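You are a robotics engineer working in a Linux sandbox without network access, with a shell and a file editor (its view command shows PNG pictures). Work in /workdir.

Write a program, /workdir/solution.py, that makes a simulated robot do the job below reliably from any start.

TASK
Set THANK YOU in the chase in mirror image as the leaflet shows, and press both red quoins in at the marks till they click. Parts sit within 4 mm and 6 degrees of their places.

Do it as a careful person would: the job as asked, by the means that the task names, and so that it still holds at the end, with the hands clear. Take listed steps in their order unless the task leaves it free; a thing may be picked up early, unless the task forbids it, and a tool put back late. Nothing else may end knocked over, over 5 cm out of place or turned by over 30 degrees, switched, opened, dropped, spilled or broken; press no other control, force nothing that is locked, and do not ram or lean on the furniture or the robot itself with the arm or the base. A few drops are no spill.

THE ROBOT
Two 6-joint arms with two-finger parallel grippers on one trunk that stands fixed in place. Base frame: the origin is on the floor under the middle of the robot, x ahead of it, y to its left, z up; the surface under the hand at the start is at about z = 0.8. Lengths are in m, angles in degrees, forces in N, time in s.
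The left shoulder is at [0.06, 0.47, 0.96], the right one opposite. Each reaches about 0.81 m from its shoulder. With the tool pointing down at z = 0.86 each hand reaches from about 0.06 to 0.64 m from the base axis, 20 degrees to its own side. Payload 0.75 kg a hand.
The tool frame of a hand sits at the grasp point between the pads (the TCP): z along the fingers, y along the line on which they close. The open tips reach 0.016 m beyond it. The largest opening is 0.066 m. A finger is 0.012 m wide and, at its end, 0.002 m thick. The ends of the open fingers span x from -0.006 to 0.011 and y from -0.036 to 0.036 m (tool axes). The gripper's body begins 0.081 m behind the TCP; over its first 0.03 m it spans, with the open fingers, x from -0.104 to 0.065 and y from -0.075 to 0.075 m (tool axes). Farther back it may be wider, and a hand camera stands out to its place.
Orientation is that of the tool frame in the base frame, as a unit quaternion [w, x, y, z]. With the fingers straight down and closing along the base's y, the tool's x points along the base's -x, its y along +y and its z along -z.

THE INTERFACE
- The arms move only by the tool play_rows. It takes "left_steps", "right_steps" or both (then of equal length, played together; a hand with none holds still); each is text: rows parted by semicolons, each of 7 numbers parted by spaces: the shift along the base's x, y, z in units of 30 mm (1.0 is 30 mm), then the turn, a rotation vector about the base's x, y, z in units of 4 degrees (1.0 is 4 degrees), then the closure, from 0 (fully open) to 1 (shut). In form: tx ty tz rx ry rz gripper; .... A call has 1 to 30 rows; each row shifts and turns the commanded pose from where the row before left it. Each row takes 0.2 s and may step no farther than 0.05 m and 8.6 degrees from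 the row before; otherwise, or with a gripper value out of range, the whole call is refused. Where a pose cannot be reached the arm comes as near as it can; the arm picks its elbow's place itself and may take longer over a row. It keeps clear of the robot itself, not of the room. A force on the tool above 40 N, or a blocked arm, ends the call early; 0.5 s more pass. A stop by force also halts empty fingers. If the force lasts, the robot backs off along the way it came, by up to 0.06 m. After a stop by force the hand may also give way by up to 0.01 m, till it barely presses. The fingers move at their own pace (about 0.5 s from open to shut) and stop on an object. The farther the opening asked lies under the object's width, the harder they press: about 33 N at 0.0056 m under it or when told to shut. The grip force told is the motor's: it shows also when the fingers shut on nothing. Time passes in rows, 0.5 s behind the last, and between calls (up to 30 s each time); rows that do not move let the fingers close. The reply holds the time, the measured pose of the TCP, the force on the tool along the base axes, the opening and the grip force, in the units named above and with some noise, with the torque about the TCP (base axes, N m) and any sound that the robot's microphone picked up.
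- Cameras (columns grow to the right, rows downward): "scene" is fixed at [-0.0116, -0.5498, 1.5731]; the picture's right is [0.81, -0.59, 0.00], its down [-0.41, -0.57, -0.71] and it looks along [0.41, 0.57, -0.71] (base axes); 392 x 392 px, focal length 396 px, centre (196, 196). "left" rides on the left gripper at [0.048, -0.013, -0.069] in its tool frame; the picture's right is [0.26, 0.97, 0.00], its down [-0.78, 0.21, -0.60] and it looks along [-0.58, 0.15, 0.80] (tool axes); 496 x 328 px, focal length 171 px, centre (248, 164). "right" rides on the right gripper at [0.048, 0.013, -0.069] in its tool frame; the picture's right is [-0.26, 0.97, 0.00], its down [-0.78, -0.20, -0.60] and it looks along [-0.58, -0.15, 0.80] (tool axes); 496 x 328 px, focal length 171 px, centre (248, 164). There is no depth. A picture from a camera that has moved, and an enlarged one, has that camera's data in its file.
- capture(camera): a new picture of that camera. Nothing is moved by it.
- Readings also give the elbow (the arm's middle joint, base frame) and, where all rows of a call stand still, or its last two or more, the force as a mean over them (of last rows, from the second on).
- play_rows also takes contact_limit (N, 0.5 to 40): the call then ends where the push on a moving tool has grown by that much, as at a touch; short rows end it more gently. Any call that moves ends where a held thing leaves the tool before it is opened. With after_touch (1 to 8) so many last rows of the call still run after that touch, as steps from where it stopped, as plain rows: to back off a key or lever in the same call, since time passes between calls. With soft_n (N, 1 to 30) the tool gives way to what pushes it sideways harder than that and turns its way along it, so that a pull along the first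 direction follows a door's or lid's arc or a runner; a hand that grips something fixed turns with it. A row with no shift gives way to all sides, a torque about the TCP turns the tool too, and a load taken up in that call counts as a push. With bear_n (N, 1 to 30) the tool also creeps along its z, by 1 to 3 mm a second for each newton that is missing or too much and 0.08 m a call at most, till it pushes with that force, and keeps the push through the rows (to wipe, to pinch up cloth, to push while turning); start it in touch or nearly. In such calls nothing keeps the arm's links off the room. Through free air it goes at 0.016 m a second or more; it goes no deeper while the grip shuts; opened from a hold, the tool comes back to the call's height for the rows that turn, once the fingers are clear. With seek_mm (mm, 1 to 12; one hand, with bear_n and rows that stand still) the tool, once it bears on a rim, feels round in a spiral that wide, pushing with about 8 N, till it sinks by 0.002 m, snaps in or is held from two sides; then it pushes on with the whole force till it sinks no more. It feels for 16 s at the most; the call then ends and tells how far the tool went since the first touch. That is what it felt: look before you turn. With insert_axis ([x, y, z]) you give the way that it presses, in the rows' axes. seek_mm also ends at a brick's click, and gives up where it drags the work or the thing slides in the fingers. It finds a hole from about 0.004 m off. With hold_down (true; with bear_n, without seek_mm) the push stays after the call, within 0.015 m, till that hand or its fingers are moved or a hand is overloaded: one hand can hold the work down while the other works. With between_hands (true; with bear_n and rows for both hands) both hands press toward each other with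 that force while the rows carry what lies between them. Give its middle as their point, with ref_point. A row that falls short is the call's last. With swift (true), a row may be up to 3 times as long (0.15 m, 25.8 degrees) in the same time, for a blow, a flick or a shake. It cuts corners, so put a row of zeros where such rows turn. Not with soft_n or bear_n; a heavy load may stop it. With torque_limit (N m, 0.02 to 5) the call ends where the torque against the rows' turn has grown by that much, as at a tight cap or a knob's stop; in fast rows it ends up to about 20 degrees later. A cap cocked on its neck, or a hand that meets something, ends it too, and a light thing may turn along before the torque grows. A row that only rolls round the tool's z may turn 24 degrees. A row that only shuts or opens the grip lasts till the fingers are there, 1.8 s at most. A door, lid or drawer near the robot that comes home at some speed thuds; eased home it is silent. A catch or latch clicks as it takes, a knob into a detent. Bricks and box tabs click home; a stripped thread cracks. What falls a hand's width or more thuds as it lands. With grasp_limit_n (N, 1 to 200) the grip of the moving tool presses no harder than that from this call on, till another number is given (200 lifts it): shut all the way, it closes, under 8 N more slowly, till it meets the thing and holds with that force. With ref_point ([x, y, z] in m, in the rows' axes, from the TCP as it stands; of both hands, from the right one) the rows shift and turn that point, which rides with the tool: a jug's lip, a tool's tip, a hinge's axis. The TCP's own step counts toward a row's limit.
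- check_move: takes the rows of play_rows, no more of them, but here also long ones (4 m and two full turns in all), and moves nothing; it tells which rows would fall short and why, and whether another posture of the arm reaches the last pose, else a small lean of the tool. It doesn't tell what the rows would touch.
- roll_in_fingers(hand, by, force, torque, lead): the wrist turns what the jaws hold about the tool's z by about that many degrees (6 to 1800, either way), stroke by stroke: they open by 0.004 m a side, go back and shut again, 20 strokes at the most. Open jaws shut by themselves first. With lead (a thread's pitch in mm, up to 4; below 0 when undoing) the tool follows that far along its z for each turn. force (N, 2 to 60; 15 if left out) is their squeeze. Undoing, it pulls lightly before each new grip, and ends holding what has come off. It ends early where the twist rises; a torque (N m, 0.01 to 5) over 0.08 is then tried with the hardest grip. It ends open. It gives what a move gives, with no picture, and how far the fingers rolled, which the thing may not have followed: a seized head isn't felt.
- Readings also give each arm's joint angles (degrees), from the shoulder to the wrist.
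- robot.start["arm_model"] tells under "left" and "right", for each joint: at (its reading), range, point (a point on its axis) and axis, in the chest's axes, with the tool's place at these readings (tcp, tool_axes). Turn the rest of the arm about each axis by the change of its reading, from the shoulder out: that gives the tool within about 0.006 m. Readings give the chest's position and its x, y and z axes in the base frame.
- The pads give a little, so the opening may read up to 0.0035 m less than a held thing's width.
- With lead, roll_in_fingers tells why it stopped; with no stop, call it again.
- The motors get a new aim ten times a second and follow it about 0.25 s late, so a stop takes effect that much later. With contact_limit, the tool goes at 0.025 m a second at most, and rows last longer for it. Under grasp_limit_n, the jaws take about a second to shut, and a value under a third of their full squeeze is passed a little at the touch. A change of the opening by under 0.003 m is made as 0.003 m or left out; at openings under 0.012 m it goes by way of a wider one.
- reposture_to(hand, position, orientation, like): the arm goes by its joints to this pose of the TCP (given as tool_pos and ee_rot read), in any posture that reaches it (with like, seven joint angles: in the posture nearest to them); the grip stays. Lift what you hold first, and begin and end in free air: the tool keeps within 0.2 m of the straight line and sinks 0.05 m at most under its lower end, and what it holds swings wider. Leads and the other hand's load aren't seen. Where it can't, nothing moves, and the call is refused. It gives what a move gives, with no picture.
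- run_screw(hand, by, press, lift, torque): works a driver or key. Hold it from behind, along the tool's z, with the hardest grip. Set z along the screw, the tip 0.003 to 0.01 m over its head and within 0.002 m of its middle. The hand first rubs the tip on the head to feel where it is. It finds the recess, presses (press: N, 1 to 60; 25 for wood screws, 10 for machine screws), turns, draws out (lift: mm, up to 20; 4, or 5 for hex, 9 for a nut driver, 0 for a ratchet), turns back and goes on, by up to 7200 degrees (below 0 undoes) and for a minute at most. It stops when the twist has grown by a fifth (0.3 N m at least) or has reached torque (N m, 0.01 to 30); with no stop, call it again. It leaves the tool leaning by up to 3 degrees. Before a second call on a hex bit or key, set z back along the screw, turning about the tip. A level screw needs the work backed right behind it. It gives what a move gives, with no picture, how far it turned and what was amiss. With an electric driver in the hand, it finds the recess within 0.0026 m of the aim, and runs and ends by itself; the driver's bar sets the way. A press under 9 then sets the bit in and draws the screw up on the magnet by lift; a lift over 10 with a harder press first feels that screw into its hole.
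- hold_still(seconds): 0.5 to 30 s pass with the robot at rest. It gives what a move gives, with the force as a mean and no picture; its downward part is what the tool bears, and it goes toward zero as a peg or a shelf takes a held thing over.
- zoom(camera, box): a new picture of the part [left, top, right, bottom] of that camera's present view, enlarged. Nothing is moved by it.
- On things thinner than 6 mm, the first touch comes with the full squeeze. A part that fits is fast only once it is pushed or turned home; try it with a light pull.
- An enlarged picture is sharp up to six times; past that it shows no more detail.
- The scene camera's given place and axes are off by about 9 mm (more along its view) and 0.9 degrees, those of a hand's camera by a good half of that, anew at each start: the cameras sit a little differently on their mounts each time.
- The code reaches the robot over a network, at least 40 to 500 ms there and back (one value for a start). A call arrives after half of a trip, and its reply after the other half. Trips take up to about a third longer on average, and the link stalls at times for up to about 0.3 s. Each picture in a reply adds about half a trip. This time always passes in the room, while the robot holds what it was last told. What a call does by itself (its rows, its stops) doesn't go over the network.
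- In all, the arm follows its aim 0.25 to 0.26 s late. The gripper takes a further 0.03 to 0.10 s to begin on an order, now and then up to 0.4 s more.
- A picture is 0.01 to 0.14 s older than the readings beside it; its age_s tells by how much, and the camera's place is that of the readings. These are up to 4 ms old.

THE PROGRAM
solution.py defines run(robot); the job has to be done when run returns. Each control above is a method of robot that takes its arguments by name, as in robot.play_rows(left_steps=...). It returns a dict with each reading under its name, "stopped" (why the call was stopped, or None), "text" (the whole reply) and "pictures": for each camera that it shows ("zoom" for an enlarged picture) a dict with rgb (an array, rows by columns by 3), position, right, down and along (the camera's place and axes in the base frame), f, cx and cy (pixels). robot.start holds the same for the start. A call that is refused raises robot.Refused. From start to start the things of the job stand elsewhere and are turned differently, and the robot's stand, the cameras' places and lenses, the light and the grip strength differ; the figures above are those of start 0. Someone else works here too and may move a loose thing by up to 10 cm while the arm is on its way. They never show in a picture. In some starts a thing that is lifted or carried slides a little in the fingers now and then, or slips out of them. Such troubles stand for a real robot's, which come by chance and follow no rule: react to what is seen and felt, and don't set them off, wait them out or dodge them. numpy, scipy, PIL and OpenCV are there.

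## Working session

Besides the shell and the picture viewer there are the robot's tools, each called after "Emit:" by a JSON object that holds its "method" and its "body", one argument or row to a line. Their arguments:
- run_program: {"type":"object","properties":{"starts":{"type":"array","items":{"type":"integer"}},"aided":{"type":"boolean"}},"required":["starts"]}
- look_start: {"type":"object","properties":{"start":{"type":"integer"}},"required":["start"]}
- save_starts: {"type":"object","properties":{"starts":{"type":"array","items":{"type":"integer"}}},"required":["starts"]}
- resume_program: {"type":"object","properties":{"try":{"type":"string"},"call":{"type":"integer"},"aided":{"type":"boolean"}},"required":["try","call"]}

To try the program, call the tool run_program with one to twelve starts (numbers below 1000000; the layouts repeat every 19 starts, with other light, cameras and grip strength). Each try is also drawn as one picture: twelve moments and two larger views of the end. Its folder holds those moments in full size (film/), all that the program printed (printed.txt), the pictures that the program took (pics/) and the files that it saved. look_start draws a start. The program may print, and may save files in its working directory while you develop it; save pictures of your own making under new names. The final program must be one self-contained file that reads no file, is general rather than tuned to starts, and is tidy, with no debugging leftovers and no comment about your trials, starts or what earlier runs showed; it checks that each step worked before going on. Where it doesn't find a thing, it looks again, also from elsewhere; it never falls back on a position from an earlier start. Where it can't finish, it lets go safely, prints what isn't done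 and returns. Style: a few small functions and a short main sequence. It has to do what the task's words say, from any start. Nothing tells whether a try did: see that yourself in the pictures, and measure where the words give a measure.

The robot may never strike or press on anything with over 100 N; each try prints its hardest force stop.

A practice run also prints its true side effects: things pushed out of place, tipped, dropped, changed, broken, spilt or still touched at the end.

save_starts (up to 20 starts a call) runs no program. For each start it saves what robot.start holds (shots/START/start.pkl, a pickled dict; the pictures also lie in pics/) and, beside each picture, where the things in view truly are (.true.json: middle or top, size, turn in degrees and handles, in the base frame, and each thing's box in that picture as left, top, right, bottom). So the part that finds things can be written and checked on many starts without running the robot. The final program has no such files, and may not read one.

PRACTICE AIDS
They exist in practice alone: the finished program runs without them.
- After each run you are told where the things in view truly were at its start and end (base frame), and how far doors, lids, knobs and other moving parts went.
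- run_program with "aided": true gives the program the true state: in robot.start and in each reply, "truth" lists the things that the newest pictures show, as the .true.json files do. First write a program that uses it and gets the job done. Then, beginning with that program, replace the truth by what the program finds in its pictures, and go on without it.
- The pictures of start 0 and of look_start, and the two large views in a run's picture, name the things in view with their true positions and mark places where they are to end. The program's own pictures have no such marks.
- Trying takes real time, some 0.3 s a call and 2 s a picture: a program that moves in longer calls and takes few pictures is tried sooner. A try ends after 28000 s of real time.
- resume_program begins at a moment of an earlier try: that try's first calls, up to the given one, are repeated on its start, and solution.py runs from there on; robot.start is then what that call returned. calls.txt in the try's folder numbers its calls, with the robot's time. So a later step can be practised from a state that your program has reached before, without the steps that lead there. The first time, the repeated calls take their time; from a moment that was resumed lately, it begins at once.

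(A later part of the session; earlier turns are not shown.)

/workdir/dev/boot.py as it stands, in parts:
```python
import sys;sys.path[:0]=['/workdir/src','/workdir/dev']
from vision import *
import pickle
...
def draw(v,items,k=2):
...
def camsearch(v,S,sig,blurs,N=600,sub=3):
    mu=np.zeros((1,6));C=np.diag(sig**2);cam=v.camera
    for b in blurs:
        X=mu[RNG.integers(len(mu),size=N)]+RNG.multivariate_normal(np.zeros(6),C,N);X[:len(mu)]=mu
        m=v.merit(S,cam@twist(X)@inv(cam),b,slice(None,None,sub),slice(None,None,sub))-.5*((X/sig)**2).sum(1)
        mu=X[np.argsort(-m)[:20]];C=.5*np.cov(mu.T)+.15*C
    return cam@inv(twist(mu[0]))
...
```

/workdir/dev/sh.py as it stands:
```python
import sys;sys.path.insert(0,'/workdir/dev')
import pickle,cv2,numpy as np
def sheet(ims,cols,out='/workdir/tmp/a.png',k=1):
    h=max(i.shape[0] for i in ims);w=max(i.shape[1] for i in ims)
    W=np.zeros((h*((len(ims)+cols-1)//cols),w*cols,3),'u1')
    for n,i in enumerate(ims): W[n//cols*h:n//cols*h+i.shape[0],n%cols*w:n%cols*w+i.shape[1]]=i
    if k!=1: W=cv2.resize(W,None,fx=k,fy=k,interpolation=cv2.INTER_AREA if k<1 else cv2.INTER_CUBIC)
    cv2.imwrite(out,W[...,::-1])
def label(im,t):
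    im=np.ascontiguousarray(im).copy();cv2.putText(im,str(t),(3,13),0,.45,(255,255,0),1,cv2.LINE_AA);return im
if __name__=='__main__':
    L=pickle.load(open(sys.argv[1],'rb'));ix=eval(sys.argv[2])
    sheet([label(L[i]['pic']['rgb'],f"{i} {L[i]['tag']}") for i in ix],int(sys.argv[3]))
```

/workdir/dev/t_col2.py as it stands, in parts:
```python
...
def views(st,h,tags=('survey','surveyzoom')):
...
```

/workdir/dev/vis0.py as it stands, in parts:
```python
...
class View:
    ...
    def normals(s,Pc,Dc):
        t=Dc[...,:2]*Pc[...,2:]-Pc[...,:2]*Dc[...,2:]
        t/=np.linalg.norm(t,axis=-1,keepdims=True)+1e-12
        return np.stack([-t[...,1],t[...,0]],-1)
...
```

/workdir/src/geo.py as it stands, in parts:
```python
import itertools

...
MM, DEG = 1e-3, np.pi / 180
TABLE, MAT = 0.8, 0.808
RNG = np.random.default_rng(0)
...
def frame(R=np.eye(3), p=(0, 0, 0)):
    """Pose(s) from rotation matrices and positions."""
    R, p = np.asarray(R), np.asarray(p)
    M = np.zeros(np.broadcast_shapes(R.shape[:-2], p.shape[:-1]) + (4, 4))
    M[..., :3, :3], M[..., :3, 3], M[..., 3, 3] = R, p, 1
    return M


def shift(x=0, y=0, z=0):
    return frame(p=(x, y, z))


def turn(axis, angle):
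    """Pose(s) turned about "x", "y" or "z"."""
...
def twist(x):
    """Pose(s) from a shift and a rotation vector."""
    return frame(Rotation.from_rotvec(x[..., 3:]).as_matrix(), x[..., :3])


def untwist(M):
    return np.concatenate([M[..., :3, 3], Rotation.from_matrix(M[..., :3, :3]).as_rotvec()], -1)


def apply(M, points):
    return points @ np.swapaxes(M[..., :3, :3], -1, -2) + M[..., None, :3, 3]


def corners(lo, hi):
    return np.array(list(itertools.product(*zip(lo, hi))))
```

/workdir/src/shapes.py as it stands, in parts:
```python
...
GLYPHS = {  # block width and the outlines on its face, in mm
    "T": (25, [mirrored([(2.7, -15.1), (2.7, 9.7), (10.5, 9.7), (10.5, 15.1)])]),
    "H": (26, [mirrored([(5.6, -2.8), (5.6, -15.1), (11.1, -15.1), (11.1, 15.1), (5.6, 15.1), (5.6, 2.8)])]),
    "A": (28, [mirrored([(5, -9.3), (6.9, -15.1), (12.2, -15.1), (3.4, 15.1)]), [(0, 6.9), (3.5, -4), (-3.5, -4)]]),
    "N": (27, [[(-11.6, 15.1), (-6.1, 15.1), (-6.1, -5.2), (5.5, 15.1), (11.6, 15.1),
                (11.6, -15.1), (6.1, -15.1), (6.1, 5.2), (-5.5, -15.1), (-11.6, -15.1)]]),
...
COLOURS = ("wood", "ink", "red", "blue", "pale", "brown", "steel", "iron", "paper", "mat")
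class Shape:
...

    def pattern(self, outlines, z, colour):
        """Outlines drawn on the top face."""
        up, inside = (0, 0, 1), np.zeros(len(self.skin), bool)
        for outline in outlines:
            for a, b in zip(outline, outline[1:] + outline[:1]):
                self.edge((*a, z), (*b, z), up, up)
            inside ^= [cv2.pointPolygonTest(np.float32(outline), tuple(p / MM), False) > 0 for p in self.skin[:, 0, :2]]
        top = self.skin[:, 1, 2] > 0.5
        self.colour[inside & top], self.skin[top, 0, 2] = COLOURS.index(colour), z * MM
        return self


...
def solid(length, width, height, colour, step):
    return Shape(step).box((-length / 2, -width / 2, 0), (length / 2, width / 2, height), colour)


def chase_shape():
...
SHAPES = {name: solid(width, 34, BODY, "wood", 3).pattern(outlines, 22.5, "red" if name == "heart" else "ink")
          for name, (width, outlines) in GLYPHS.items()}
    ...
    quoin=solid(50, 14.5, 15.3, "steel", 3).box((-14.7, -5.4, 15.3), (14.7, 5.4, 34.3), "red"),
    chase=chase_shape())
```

View /workdir/tmp/a.png

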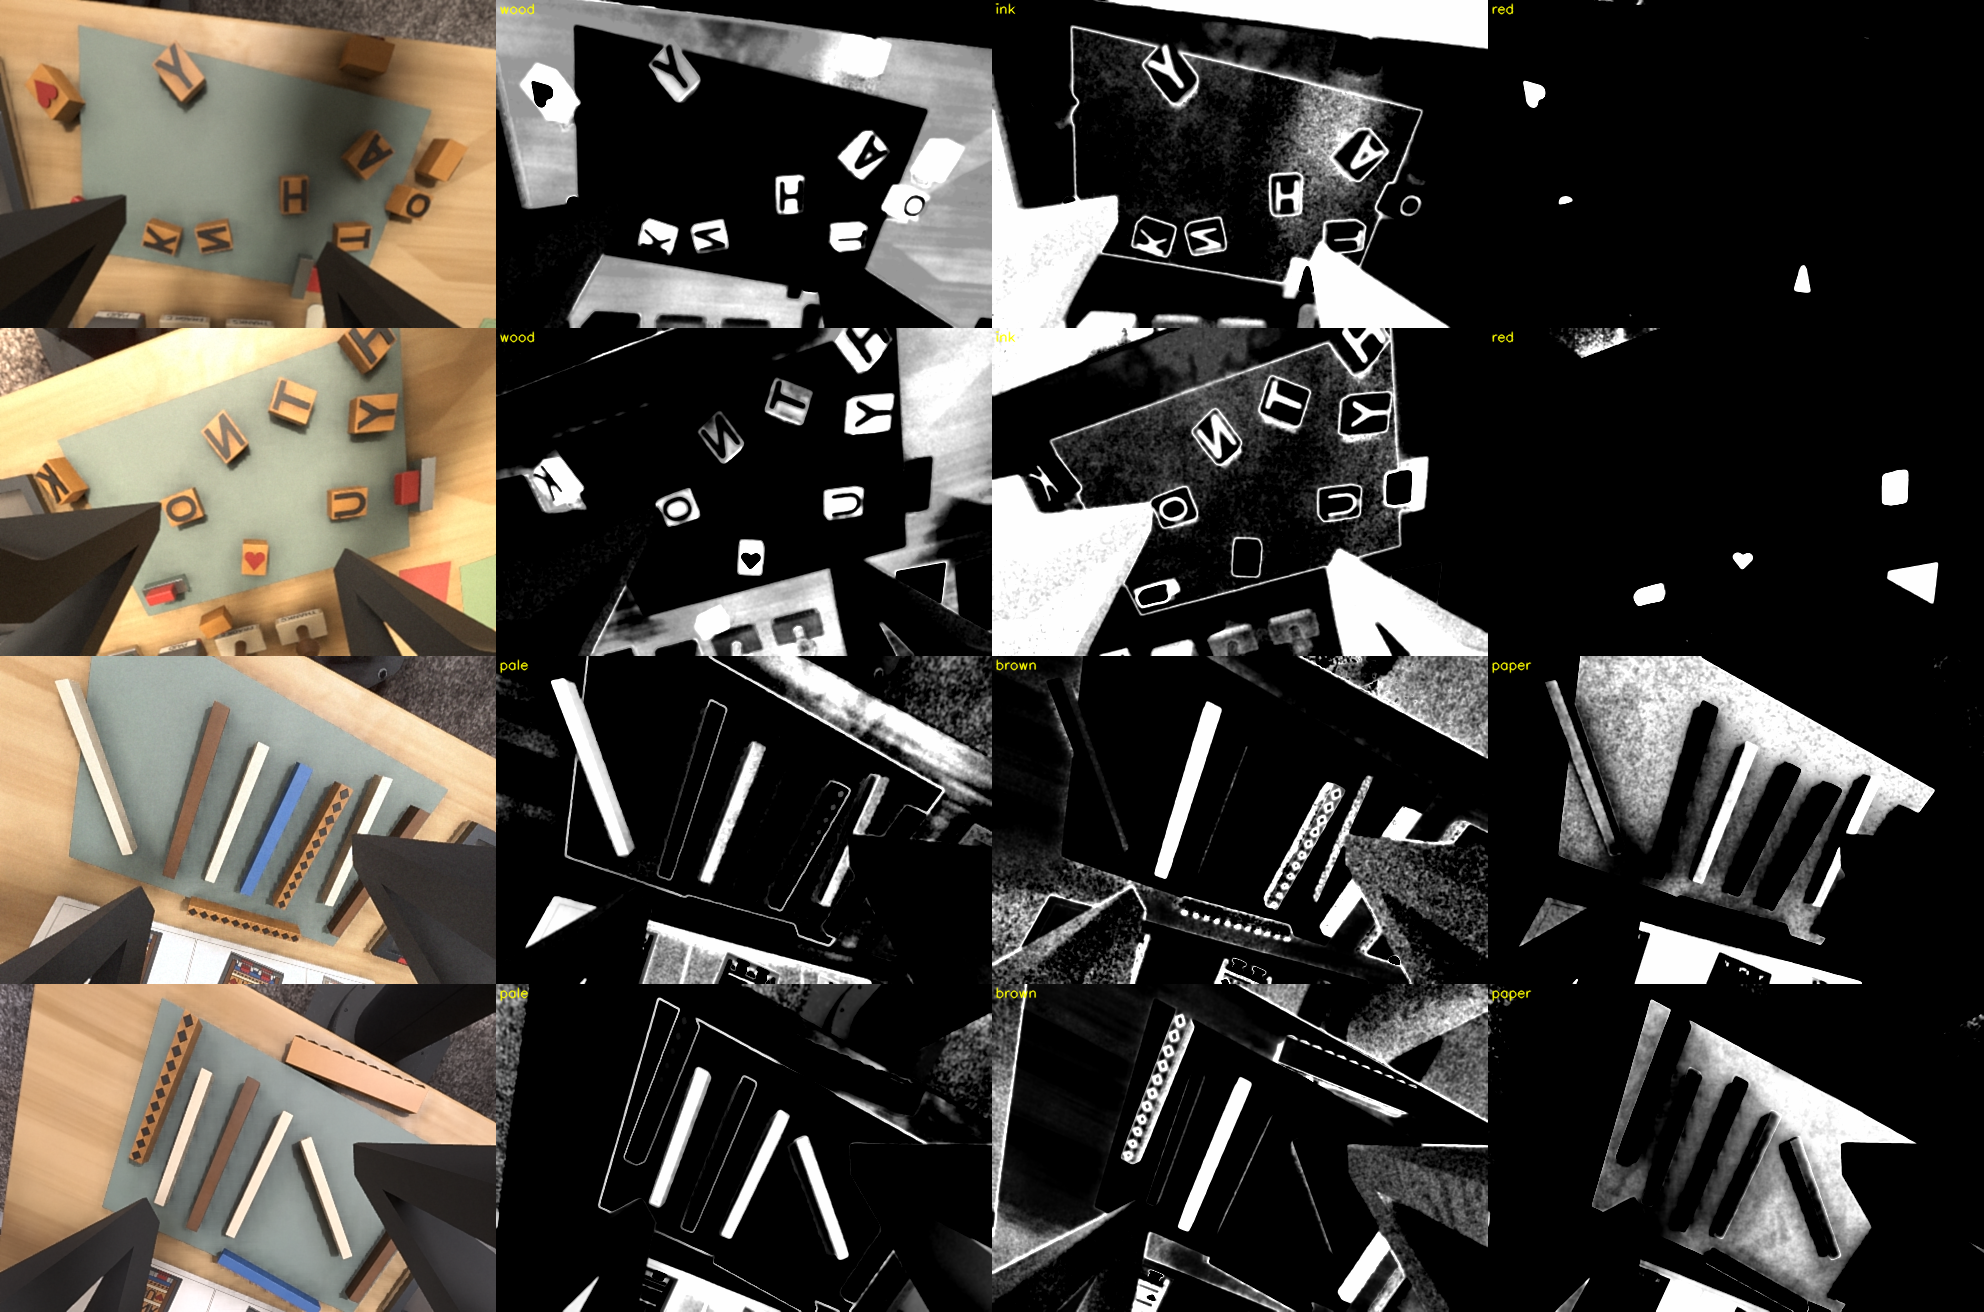

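```bash
cd /workdir && export OMP_NUM_THREADS=1 && python3 - <<'E'
s=open('src/shapes.py').read()
s=s.replace('''    def pattern(self,''','''    @functools.cached_property
    def hull(self):
        return np.concatenate([corners(*box) for box in self.boxes])

    @functools.cached_property
    def middle(self):
        return (self.hull.min(0) + self.hull.max(0)) / 2

    @functools.cached_property
    def lever(self):
        """The shifts and turns that move the thing's outline by about one unit."""
        squares = self.edges[:, 0].var(0)
        return np.r_[1, 1, 1, 0.8 / np.sqrt(squares.sum() - squares)]

    def pattern(self,''')
s=s.replace('''    chase=chase_shape())''','''    block=solid(26.5, 34, 21.5, "wood", 3), chase=chase_shape())''')
open('src/shapes.py','w').write(s)
s=open('src/geo.py').read()
s=s.replace("import itertools","import functools\nimport itertools")
open('src/geo.py','w').write(s)
E
cat > src/vision.py <<'E'
from shapes import *  #DEVIMPORT


# ---------------------------------------------------------------- matching shapes to pictures

def ramp(x, zero, one):
    return np.clip((x - zero) / (one - zero), 0, 1)


def colour_maps(log):
    """How well each pixel fits each of COLOURS, from -1 to 1."""
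    rg, gb, light = log[..., 0] - log[..., 1], log[..., 1] - log[..., 2], log[..., 1]
    yellow = np.exp(light / 2) * (1 - np.exp(-gb))
    grey = ramp(abs(rg), 0.2, 0.08) * ramp(abs(gb), 0.3, 0.15)
    maps = [ramp(rg, -0.02, 0.06) * ramp(rg - gb, 0.3, 0.15) * ramp(yellow, 1.2, 2.4) * (0.6 + 0.4 * ramp(rg + gb, 0.45, 0.6)),
            ramp(yellow, 2.6, 1.2) * ramp(rg, -0.08, -0.02) * ramp(rg, 0.5, 0.35),
            ramp(rg - gb, 0.08, 0.25) * ramp(rg, 0.15, 0.3),
            ramp(rg + gb, -0.25, -0.45),
            ramp(rg, -0.03, 0.01) * ramp(rg, 0.17, 0.11) * ramp(light, 4.2, 5.2),
            ramp(rg, 0.05, 0.15) * ramp(abs(rg - gb), 0.15, 0.07) * ramp(light, 5.2, 4.8),
            0.3 + 0.4 * grey,
            grey * ramp(light, 5, 4.5),
            ramp(abs(rg) + abs(gb), 0.2, 0.12) * ramp(light, 4.7, 5.1),
            ramp(rg, 0.01, -0.03) * ramp(gb, -0.05, 0.02)]
    return np.stack(maps, -1) * 2 - 1


def hidden(eye, points, boxes, margin=0.3 * MM):
    """Which points have one of the boxes between them and the eye."""
    ray = points - eye
    ray[abs(ray) < 1e-9] = 1e-9
    ends = (np.array(boxes)[:, :, None] + [[[margin]], [[-margin]]] - eye) / ray
    enter, leave = ends.min(1).max(-1), ends.max(1).min(-1)
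    return ((enter < leave) & (enter < 1) & (leave > 0)).any(0)


class View:
    """A picture, its camera's pose and the evidence for edges and colours in it."""

    def __init__(self, picture, camera, free=None, balance=0):
        self.camera, self.f = camera, picture["f"]
        self.rgb = picture["rgb"]  #DEV
        self.centre = np.array([picture["cx"], picture["cy"]]) - 0.5
        self.log = np.log(cv2.GaussianBlur(np.float32(picture["rgb"]), (0, 0), 0.8) + 12) - np.float32(balance)
        self.free = np.ones(self.log.shape[:2], np.float32) if free is None else free
        self.blurred = {}

    def evidence(self, blur):
        """Per pixel: the edges' doubled angle as a vector, whether the view is free, and the colours."""
        level = round(2 * np.log2(max(blur, 0.7)))
        if None not in self.blurred:
            dx, dy = (cv2.Sobel(self.log, cv2.CV_32F, *d) / 8 for d in ((1, 0), (0, 1)))
            xx, xy, yy = (dx * dx).mean(2), (dx * dy).mean(2), (dy * dy).mean(2)
            peak = cv2.dilate(xx + yy, np.ones((3, 3))) + 0.015 ** 2
            maps = np.dstack([(yy - xx) / peak, -2 * xy / peak, np.ones_like(xx), colour_maps(self.log)])
            self.blurred[None] = maps * self.free[..., None]
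        if level not in self.blurred:
            sigma = 2 ** (level / 2)
            maps = cv2.GaussianBlur(self.blurred[None], (0, 0), sigma)
            maps[..., :2] *= np.hypot(1, sigma / 1.1)
            maps[..., :2] /= np.maximum(norm(maps[..., :2], axis=2, keepdims=True), 1)
            self.blurred[level] = np.pad(maps, ((1, 1), (1, 1), (0, 0)))
        return self.blurred[level]

    def pixels(self, points):
        return self.f * points[..., :2] / np.maximum(points[..., 2:], MM) + self.centre

    def project(self, poses, points):
        """Columns, rows and depths of the points for each pose."""
        K = np.array([[self.f, 0, self.centre[0]], [0, self.f, self.centre[1]], [0, 0, 1]])
        P = np.float32(K @ (inv(self.camera) @ poses)[:, :3]).reshape(-1, 4)
        u, v, depth = (P @ np.float32(np.c_[points, np.ones(len(points))].T)).reshape(len(poses), 3, -1).swapaxes(0, 1)
        depth = np.maximum(depth, np.float32(MM))
        return u / depth, v / depth, depth

    def facing(self, poses, points, normals):
        """The cosine between each normal and the way to the camera."""
        eye = np.float32(np.einsum("kij,ki->kj", poses[:, :3, :3], self.camera[:3, 3] - poses[:, :3, 3]))
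        return (eye @ np.float32(normals.T) - np.float32((points * normals).sum(1))) / norm(eye, axis=1, keepdims=True)

    def score(self, shape, poses, blur, every=1):
        """For each pose: the summed evidence of edges, the edges in view, and the same for colours."""
        maps = self.evidence(blur * self.f / np.median(norm(poses[:, :3, 3] - self.camera[:3, 3], axis=1)))
        height, width, depth = maps.shape
        flat = maps.ravel()

        def index(u, v):
            return (np.int32(np.clip(v + 1.5, 0, height - 1)) * width + np.int32(np.clip(u + 1.5, 0, width - 1))) * depth

        P, D, A, B = shape.edges[::every].swapaxes(0, 1)
        (u, v, z), (u2, v2, _) = self.project(poses, P), self.project(poses, P + D * MM)
        du, dv, at = u2 - u, v2 - v, index(u, v)
        length = np.sqrt(du * du + dv * dv) + 1e-6
        a, b = self.facing(poses, P, A), self.facing(poses, P, B)
        weight = np.minimum(length * z / (self.f * MM), 1) * (np.maximum(a, b) > 0)
        weight *= np.where(np.minimum(a, b) > 0, np.minimum(np.minimum(a, b) * 4, 1), 1)
        along = (flat[at] * (du * du - dv * dv) + flat[at + 1] * 2 * du * dv) / length ** 2
        S, N = shape.skin[::every].swapaxes(0, 1)
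        spot, area = index(*self.project(poses, S)[:2]), np.clip(self.facing(poses, S, N), 0, 1)
        return every * np.array([(weight * along).sum(1), (weight * flat[at + 2]).sum(1),
                                 (area * flat[spot + 3 + shape.colour[::every]]).sum(1), (area * flat[spot + 2]).sum(1)])

    def sample(self, image, uv):
        uv = np.float32(uv)
        return cv2.remap(image, uv[..., 0], uv[..., 1], cv2.INTER_LINEAR, borderMode=cv2.BORDER_CONSTANT)

    def nearest_edges(self, uv, normal, reach):
        """How far along each normal the picture has an edge, and how strong it is."""
        steps = np.arange(-reach - 1, reach + 1.01, 0.5)
        line = uv[:, None] + steps[:, None] * normal[:, None]
        sideways = normal[:, None, ::-1] * [1, -1]
        profile = sum(self.sample(self.log, line + k * sideways) for k in (-1.5, 0, 1.5)) / 3
        slope = norm(profile[:, 2:] - profile[:, :-2], axis=2) * (self.sample(self.free, line)[:, 1:-1] > 0.99)
        before, here, after, steps = slope[:, :-2], slope[:, 1:-1], slope[:, 2:], steps[2:-2]
        worth = (here >= before) * (here > after) * np.minimum(here, 0.12) * np.exp(-(steps / reach) ** 2)
        best = np.arange(len(uv)), worth.argmax(1)
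        bend = np.minimum(before[best] - 2 * here[best] + after[best], -1e-6)
        return steps[best[1]] + 0.25 * (before[best] - after[best]) / bend, here[best] * (worth[best] > 0)

    def matches(self, shape, pose, reach):
        """The shape's visible edge points with the picture's lines near them, as rows of linear equations."""
        M = inv(self.camera) @ pose
        eye, (P, D, A, B) = inv(M)[:3, 3], shape.edges.swapaxes(0, 1)
        a, b = (((eye - P) * N).sum(1) / norm(eye - P, axis=1) for N in (A, B))
        ok = (np.maximum(a, b) > 0) & (abs(np.minimum(a, b)) > 0.1) & (apply(M, P)[:, 2] > 0.02)
        ok[np.argmax(a)] = True
        P, D = P[ok], D[ok]
        seen = apply(M, P)
        uv, scale = self.pixels(seen), self.f / max(np.median(seen[:, 2]), 0.02)
        normal = (self.pixels(apply(M, P + D * MM)) - uv)[:, ::-1] * [1, -1]
        normal /= norm(normal, axis=1, keepdims=True) + 1e-9
        reach = np.clip(round(reach * scale), 2, 12)
        error, strength = self.nearest_edges(uv, normal, reach)
        slope = np.c_[normal, -(normal * (uv - self.centre)).sum(1) / self.f] * self.f / np.maximum(seen[:, 2:], MM)
        slope, noise = slope @ M[:3, :3], max(1, self.f / 300)
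        return np.c_[slope, np.cross(P, slope), error, ramp(strength, 0.015, 0.05) / noise ** 2, np.full(len(P), reach / 3)]


def merit(views, shape, poses, blur, every=1):
    edge, edges, colour, skin = sum(view.score(shape, poses, blur, every) for view in views)
    return edge - 0.25 * edges + 0.5 * (colour - 0.4 * skin)


def jiggled(shape, poses, spread, count):
    """Random poses round each of the given ones, which come first."""
    x = RNG.normal(size=(len(poses), count, 6)) * spread * (np.arange(count) > 0)[:, None]
    return poses[:, None] @ shift(*shape.middle) @ twist(x.reshape(-1, 6)).reshape(-1, count, 4, 4) @ shift(*-shape.middle)


def climb(views, shape, poses, blurs, count=40, every=3, free=1, cost=lambda poses: 0):
    """Random search from each pose, coarse to fine."""
    for blur in np.array(blurs) * MM:
        tries = jiggled(shape, poses, 0.7 * blur * shape.lever * free, count)
        flat = tries.reshape(-1, 4, 4)
        merits = (merit(views, shape, flat, blur, every) - cost(flat)).reshape(-1, count)
        poses = tries[np.arange(len(poses)), merits.argmax(1)]
    return poses, merits.max(1)


def refine(views, shape, pose, sigma, reaches=(2, 1.5, 1)):
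    """The pose that fits the edges best, held to the given one by sigma, and how firmly the edges fix it."""
    start, prior = pose, np.diag(np.asarray(sigma) ** -2.0)
    for reach in reaches:
        rows = np.concatenate([view.matches(shape, pose, reach * MM) for view in views])
        J, (error, trust, scale), x = rows[:, :6], rows[:, 6:].T, np.zeros(6)
        for _ in range(5):
            weighted = J.T * trust / (1 + ((error - J @ x) / scale) ** 2) ** 2
            x = np.linalg.solve(weighted @ J + prior, weighted @ error - prior @ untwist(inv(start) @ pose))
        pose = pose @ twist(x)
    return pose, weighted @ J
E
cat > src/find.py <<'E'
from vision import *  #DEVIMPORT


# ---------------------------------------------------------------- finding loose parts

QUARTERS = frame(Rotation.create_group("O").as_matrix())


def lowest(shape, poses):
    return apply(poses, shape.hull)[..., 2].min(-1)


def middles(shape, poses):
    return apply(poses, shape.middle[None])[..., 0, :]


def seated(shape, poses, height):
    poses = poses.copy()
    poses[..., 2, 3] += height - lowest(shape, poses)
    return poses


def distinct(shape, poses, merits, count, apart):
    """The best poses that stand apart from each other."""
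    order, places, kept = np.argsort(-merits)[:2000], middles(shape, poses), []
    while len(order) and len(kept) < count:
        kept.append(order[0])
        order = order[norm(((places[order] - places[order[0]]) @ poses[order[0], :3, :3]) / apart, axis=1) > 1]
    return poses[kept]


def settle(views, shape, poses, blurs=(2.8, 2, 2, 1.4), keep=99):
    """Improves poses of a part that rests on the table or a mat; gives (merit, pose) for the best ones."""
    def afloat(poses):
        return len(views) * (np.maximum(abs(lowest(shape, poses) - 0.804) / MM - 6, 0)) ** 2

    poses, merits = climb(views, shape, poses, blurs, cost=afloat)
    poses = np.array([refine(views, shape, pose, 3 * MM * shape.lever)[0] for pose in poses[np.argsort(-merits)[:keep]]])
    return list(zip(merit(views, shape, poses, MM) - afloat(poses), poses))


def scan(views, shape, spots, count, tries=20000):
    """Likely poses of a shape whose middle is over one of the spots."""
    height = abs(QUARTERS[:, 2, :3]) @ np.ptp(shape.hull, axis=0)
    rests = QUARTERS[(height < 0.04) & (QUARTERS[:, 2, 2] > -0.5)]
    poses = turn("z", RNG.uniform(0, 2 * np.pi, tries)) @ rests[RNG.integers(len(rests), size=tries)] @ shift(*-shape.middle)
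    poses = jiggled(shape, poses, RNG.uniform(0, 3 * MM, (tries, 1, 1)) * shape.lever, 2)[:, 1]
    poses[:, :2, 3] += spots[RNG.integers(len(spots), size=tries)]
    poses = seated(shape, poses, RNG.uniform(TABLE, MAT + 2 * MM, tries))
    merits = np.concatenate([merit(views, shape, part, 2.8 * MM, 5) for part in np.array_split(poses, 20)])
    return distinct(shape, poses, merits, count, np.ptp(shape.hull, axis=0) * 0.4)


def spots_of(views, colour, lo, hi):
    """Places between lo and hi where the views show that colour and edges."""
    grid = np.mgrid[lo[0]:hi[0]:4 * MM, lo[1]:hi[1]:4 * MM, 0.82:0.821].reshape(3, -1).T
    total = 0
    for view in views:
        maps = view.evidence(4 * MM * view.f / (view.camera[2, 3] - TABLE))
        busy = cv2.GaussianBlur(norm(view.blurred[None][..., :2], axis=2), (0, 0), 7 * MM * view.f / (view.camera[2, 3] - TABLE))
        maps = maps[1:-1, 1:-1]
        total += view.sample(np.dstack([(maps[..., 3 + COLOURS.index(colour)] + maps[..., 2]) * busy, maps[..., 2]]),
                             view.pixels(apply(inv(view.camera), grid))[None])[0]
    worth = total[:, 0] / (total[:, 1] + 0.5)
    return grid[worth >= np.percentile(worth, 82 if colour == "wood" else 92), :2]


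def reread(views, kinds, shape, pose, tries=10):
    """The readings of a found thing as each of the kinds, with any of its faces up."""
    options = []
    for kind in kinds:
        poses = pose @ shift(*shape.middle) @ QUARTERS @ shift(*-SHAPES[kind].middle)
        options += [(m, kind, p) for m, p in zip(merit(views, SHAPES[kind], poses, 2 * MM, 2), poses)]
    options = sorted(options, key=lambda option: -option[0])[:tries]
    return [(m, kind, p) for kind in {o[1] for o in options}
            for m, p in settle(views, SHAPES[kind], np.array([o[2] for o in options if o[1] == kind]), (2, 1.4), 1)]


def overlap(kind, pose, other, place):
    inner = (SHAPES[kind].skin[:, 0] - SHAPES[kind].middle) * 0.8 + SHAPES[kind].middle
    local = apply(inv(place) @ pose, inner)
    return np.any([((local > lo) & (local < hi)).all(1) for lo, hi in SHAPES[other].boxes], 0).mean() > 0.08


def find_parts(views, wanted, lo, hi):
    """The best reading of the views as the wanted kinds of parts, as (kind, pose, merit)."""
    readings, glyphs = [], sorted(set(wanted) & set(GLYPHS))
    for kind in sorted(set(wanted) - set(GLYPHS)) + ["block"] * bool(glyphs):
        shape = SHAPES[kind]
        spots = spots_of(views, "red" if kind == "quoin" else COLOURS[shape.colour[0]], lo, hi)
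        sites = settle(views, shape, scan(views, shape, spots, 40 if kind == "block" else 12))
        merits, poses = map(np.array, zip(*sites))
        count = sum(k in glyphs for k in wanted) + 4 if kind == "block" else wanted.count(kind) + 1
        for pose in distinct(shape, poses, merits, count, np.ptp(shape.hull, axis=0) * 0.5):
            readings += reread(views, glyphs if kind == "block" else [kind], shape, pose, 10 if kind == "block" else 4)
    found = []
    for worth, kind, pose in sorted(readings, key=lambda reading: -reading[0]):
        if sum(k == kind for k, _, _ in found) < wanted.count(kind) and not any(overlap(kind, pose, k, p) for k, p, _ in found):
            found.append((kind, pose, worth))
    return found
E
sed -i 's/from vision import \*/from find import */; s/v.merit(S,cam@twist(X)@inv(cam),b,slice(None,None,sub),slice(None,None,sub))/merit([v],S,cam@twist(X)@inv(cam),b*MM,sub)/' dev/boot.py
cat > dev/t_find.py <<'E'
from t_col2 import *
import time
W={'left':list('THANKYOU')+['heart']*2+['quoin']*2,'right':['side']*2+['border']*2+['spacer']*3+['blue']}
ims=[]
for st in eval(sys.argv[1]):
  for h in eval(sys.argv[2]):
    vs,tr,ch,bal=views(st,h);c=ch[:2,3];vs=vs[1:];t0=time.time()
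    lo,hi=(c+[-.16,.10],c+[.18,.55]) if h=='left' else (c+[-.16,-.5],c+[.15,-.08])
    F=find_parts(vs,W[h],lo,hi);out=[]
    for k,M,m in F:
        s=sum(v.score(SHAPES[k],M[None],MM) for v in vs)[:,0];p=middles(SHAPES[k],M);tt=[t for t in tr if kind(t['name'])==k and norm(p[:2]-t['centre'][:2])<.006]
        out.append(f"{k}{'' if tt else '?'}:{np.degrees(np.arccos(M[2,2])):.0f}{'/%d'%tt[0]['tilt'] if tt and abs(np.degrees(np.arccos(M[2,2]))-tt[0]['tilt'])>4 else ''}({s[0]/s[1]*100:.0f},{s[2]/s[3]*100:.0f})")
    miss=[(kind(t['name']),t['tilt']) for t in tr if kind(t['name']) in W[h] and not any(k==kind(t['name']) and norm(middles(SHAPES[k],M)[:2]-t['centre'][:2])<.006 for k,M,m in F)]
    print(st,h[0],'%.0fs'%(time.time()-t0),*out,'MISS',miss)
    ims.append(label(draw(vs[0],[(SHAPES[k],M) for k,M,m in F],1),st))
sheet(ims,4)
E
python3 dev/t_find.py "range(100,106)" "['left','right']"
```

```text
100 l 4s H:3(59,44) N:2(53,42) heart:11(59,88) K:2(55,38) U?:90(46,69) Y?:95(51,63) quoin?:91(44,31) T?:3(60,60) O?:87(48,90) A:96/0(39,13) quoin?:97(33,27) MISS [('T', 0), ('heart', 90), ('Y', 0), ('O', 20), ('U', 90)]
100 r 3s side:1(70,84) spacer?:2(63,77) blue?:2(75,93) spacer:4(68,76) spacer?:1(60,76) border:93(50,45) side?:5(61,88) border:78/0(51,72) MISS [('side', 0)]
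101 l 4s H:2(51,58) T:2(56,66) O:1(62,61) U:14(50,74) heart:13(46,82) A:26(43,68) quoin?:91(44,32) Y:106/0(46,68) N?:114(33,64) heart?:177(24,58) K?:161(18,77) quoin?:101(33,-12) MISS [('N', 0), ('K', 0), ('heart', 0)]
101 r 3s blue?:1(64,77) border:179/0(67,40) spacer?:2(58,57) side:4(69,94) side?:0(58,64) border?:98(44,65) spacer?:2(60,70) spacer?:8(47,84) MISS [('side', 0), ('border', 0), ('spacer', 0)]
102 l 4s U:1(57,47) A:3(49,70) quoin?:87(47,39) heart:9/0(42,79) quoin?:88(44,43) T?:106(42,86) O:178/0(45,60) K?:89(35,67) N?:161(23,84) Y?:173(25,67) heart?:168(22,70) H?:161(21,65) MISS [('T', 0), ('H', 0), ('N', 0), ('K', 0), ('heart', 19), ('Y', 19)]
102 r 3s side:1(76,80) blue?:1(73,93) spacer?:1(69,70) side:3(73,98) border?:63(51,34) border?:101(47,23) spacer?:8(41,89) MISS [('border', 0), ('border', 0), ('spacer', 0)]
103 l 4s T:2(56,82) quoin?:93(47,34) heart?:88(53,100) H?:166(37,100) quoin?:2(43,19) A?:166(30,78) N?:107(29,69) O?:162(18,96) heart?:150(13,96) Y?:166(16,83) MISS [('H', 0), ('A', 0), ('N', 0), ('K', 0), ('heart', 0), ('Y', 0), ('O', 23), ('U', 90), ('heart', 90)]
103 r 3s side:2(72,90) spacer:16/0(66,61) spacer?:1(70,46) blue?:3(59,88) border:83/0(50,16) side:2(68,94) border?:114(50,63) spacer?:25(42,60) MISS [('border', 12), ('spacer', 0)]
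104 l 4s A:2(53,70) H:17(51,79) quoin?:89(48,46) K:3(44,54) quoin?:91(46,29) N?:105(38,33) T?:178(22,71) U?:174(22,83) heart?:128(22,72) Y?:147(17,76) MISS [('T', 0), ('N', 31), ('heart', 0), ('Y', 0), ('O', 0), ('U', 0), ('heart', 0)]
104 r 3s side:1(66,89) blue?:2(68,84) spacer?:2(61,65) spacer?:2(68,54) border?:109(52,37) side:6/0(63,93) border:84/0(41,32) spacer?:87(43,33) MISS [('border', 0), ('spacer', 90)]
105 l 4s U:1(57,52) A:1(58,70) O:2(60,31) heart:3(55,86) quoin?:94(53,18) quoin?:88(45,30) N?:104(45,59) H?:162(43,77) T?:169(26,70) K?:71(26,65) heart?:152(23,62) Y?:114(20,74) MISS [('T', 21), ('H', 0), ('N', 0), ('K', 25), ('Y', 0), ('heart', 0)]
105 r 3s blue?:1(71,80) side?:2(59,78) spacer?:16(64,47) side:3(69,89) border:179/0(63,31) spacer?:1(66,57) border?:107(51,38) spacer?:30(42,89) MISS [('side', 0), ('border', 0), ('spacer', 0)]
```

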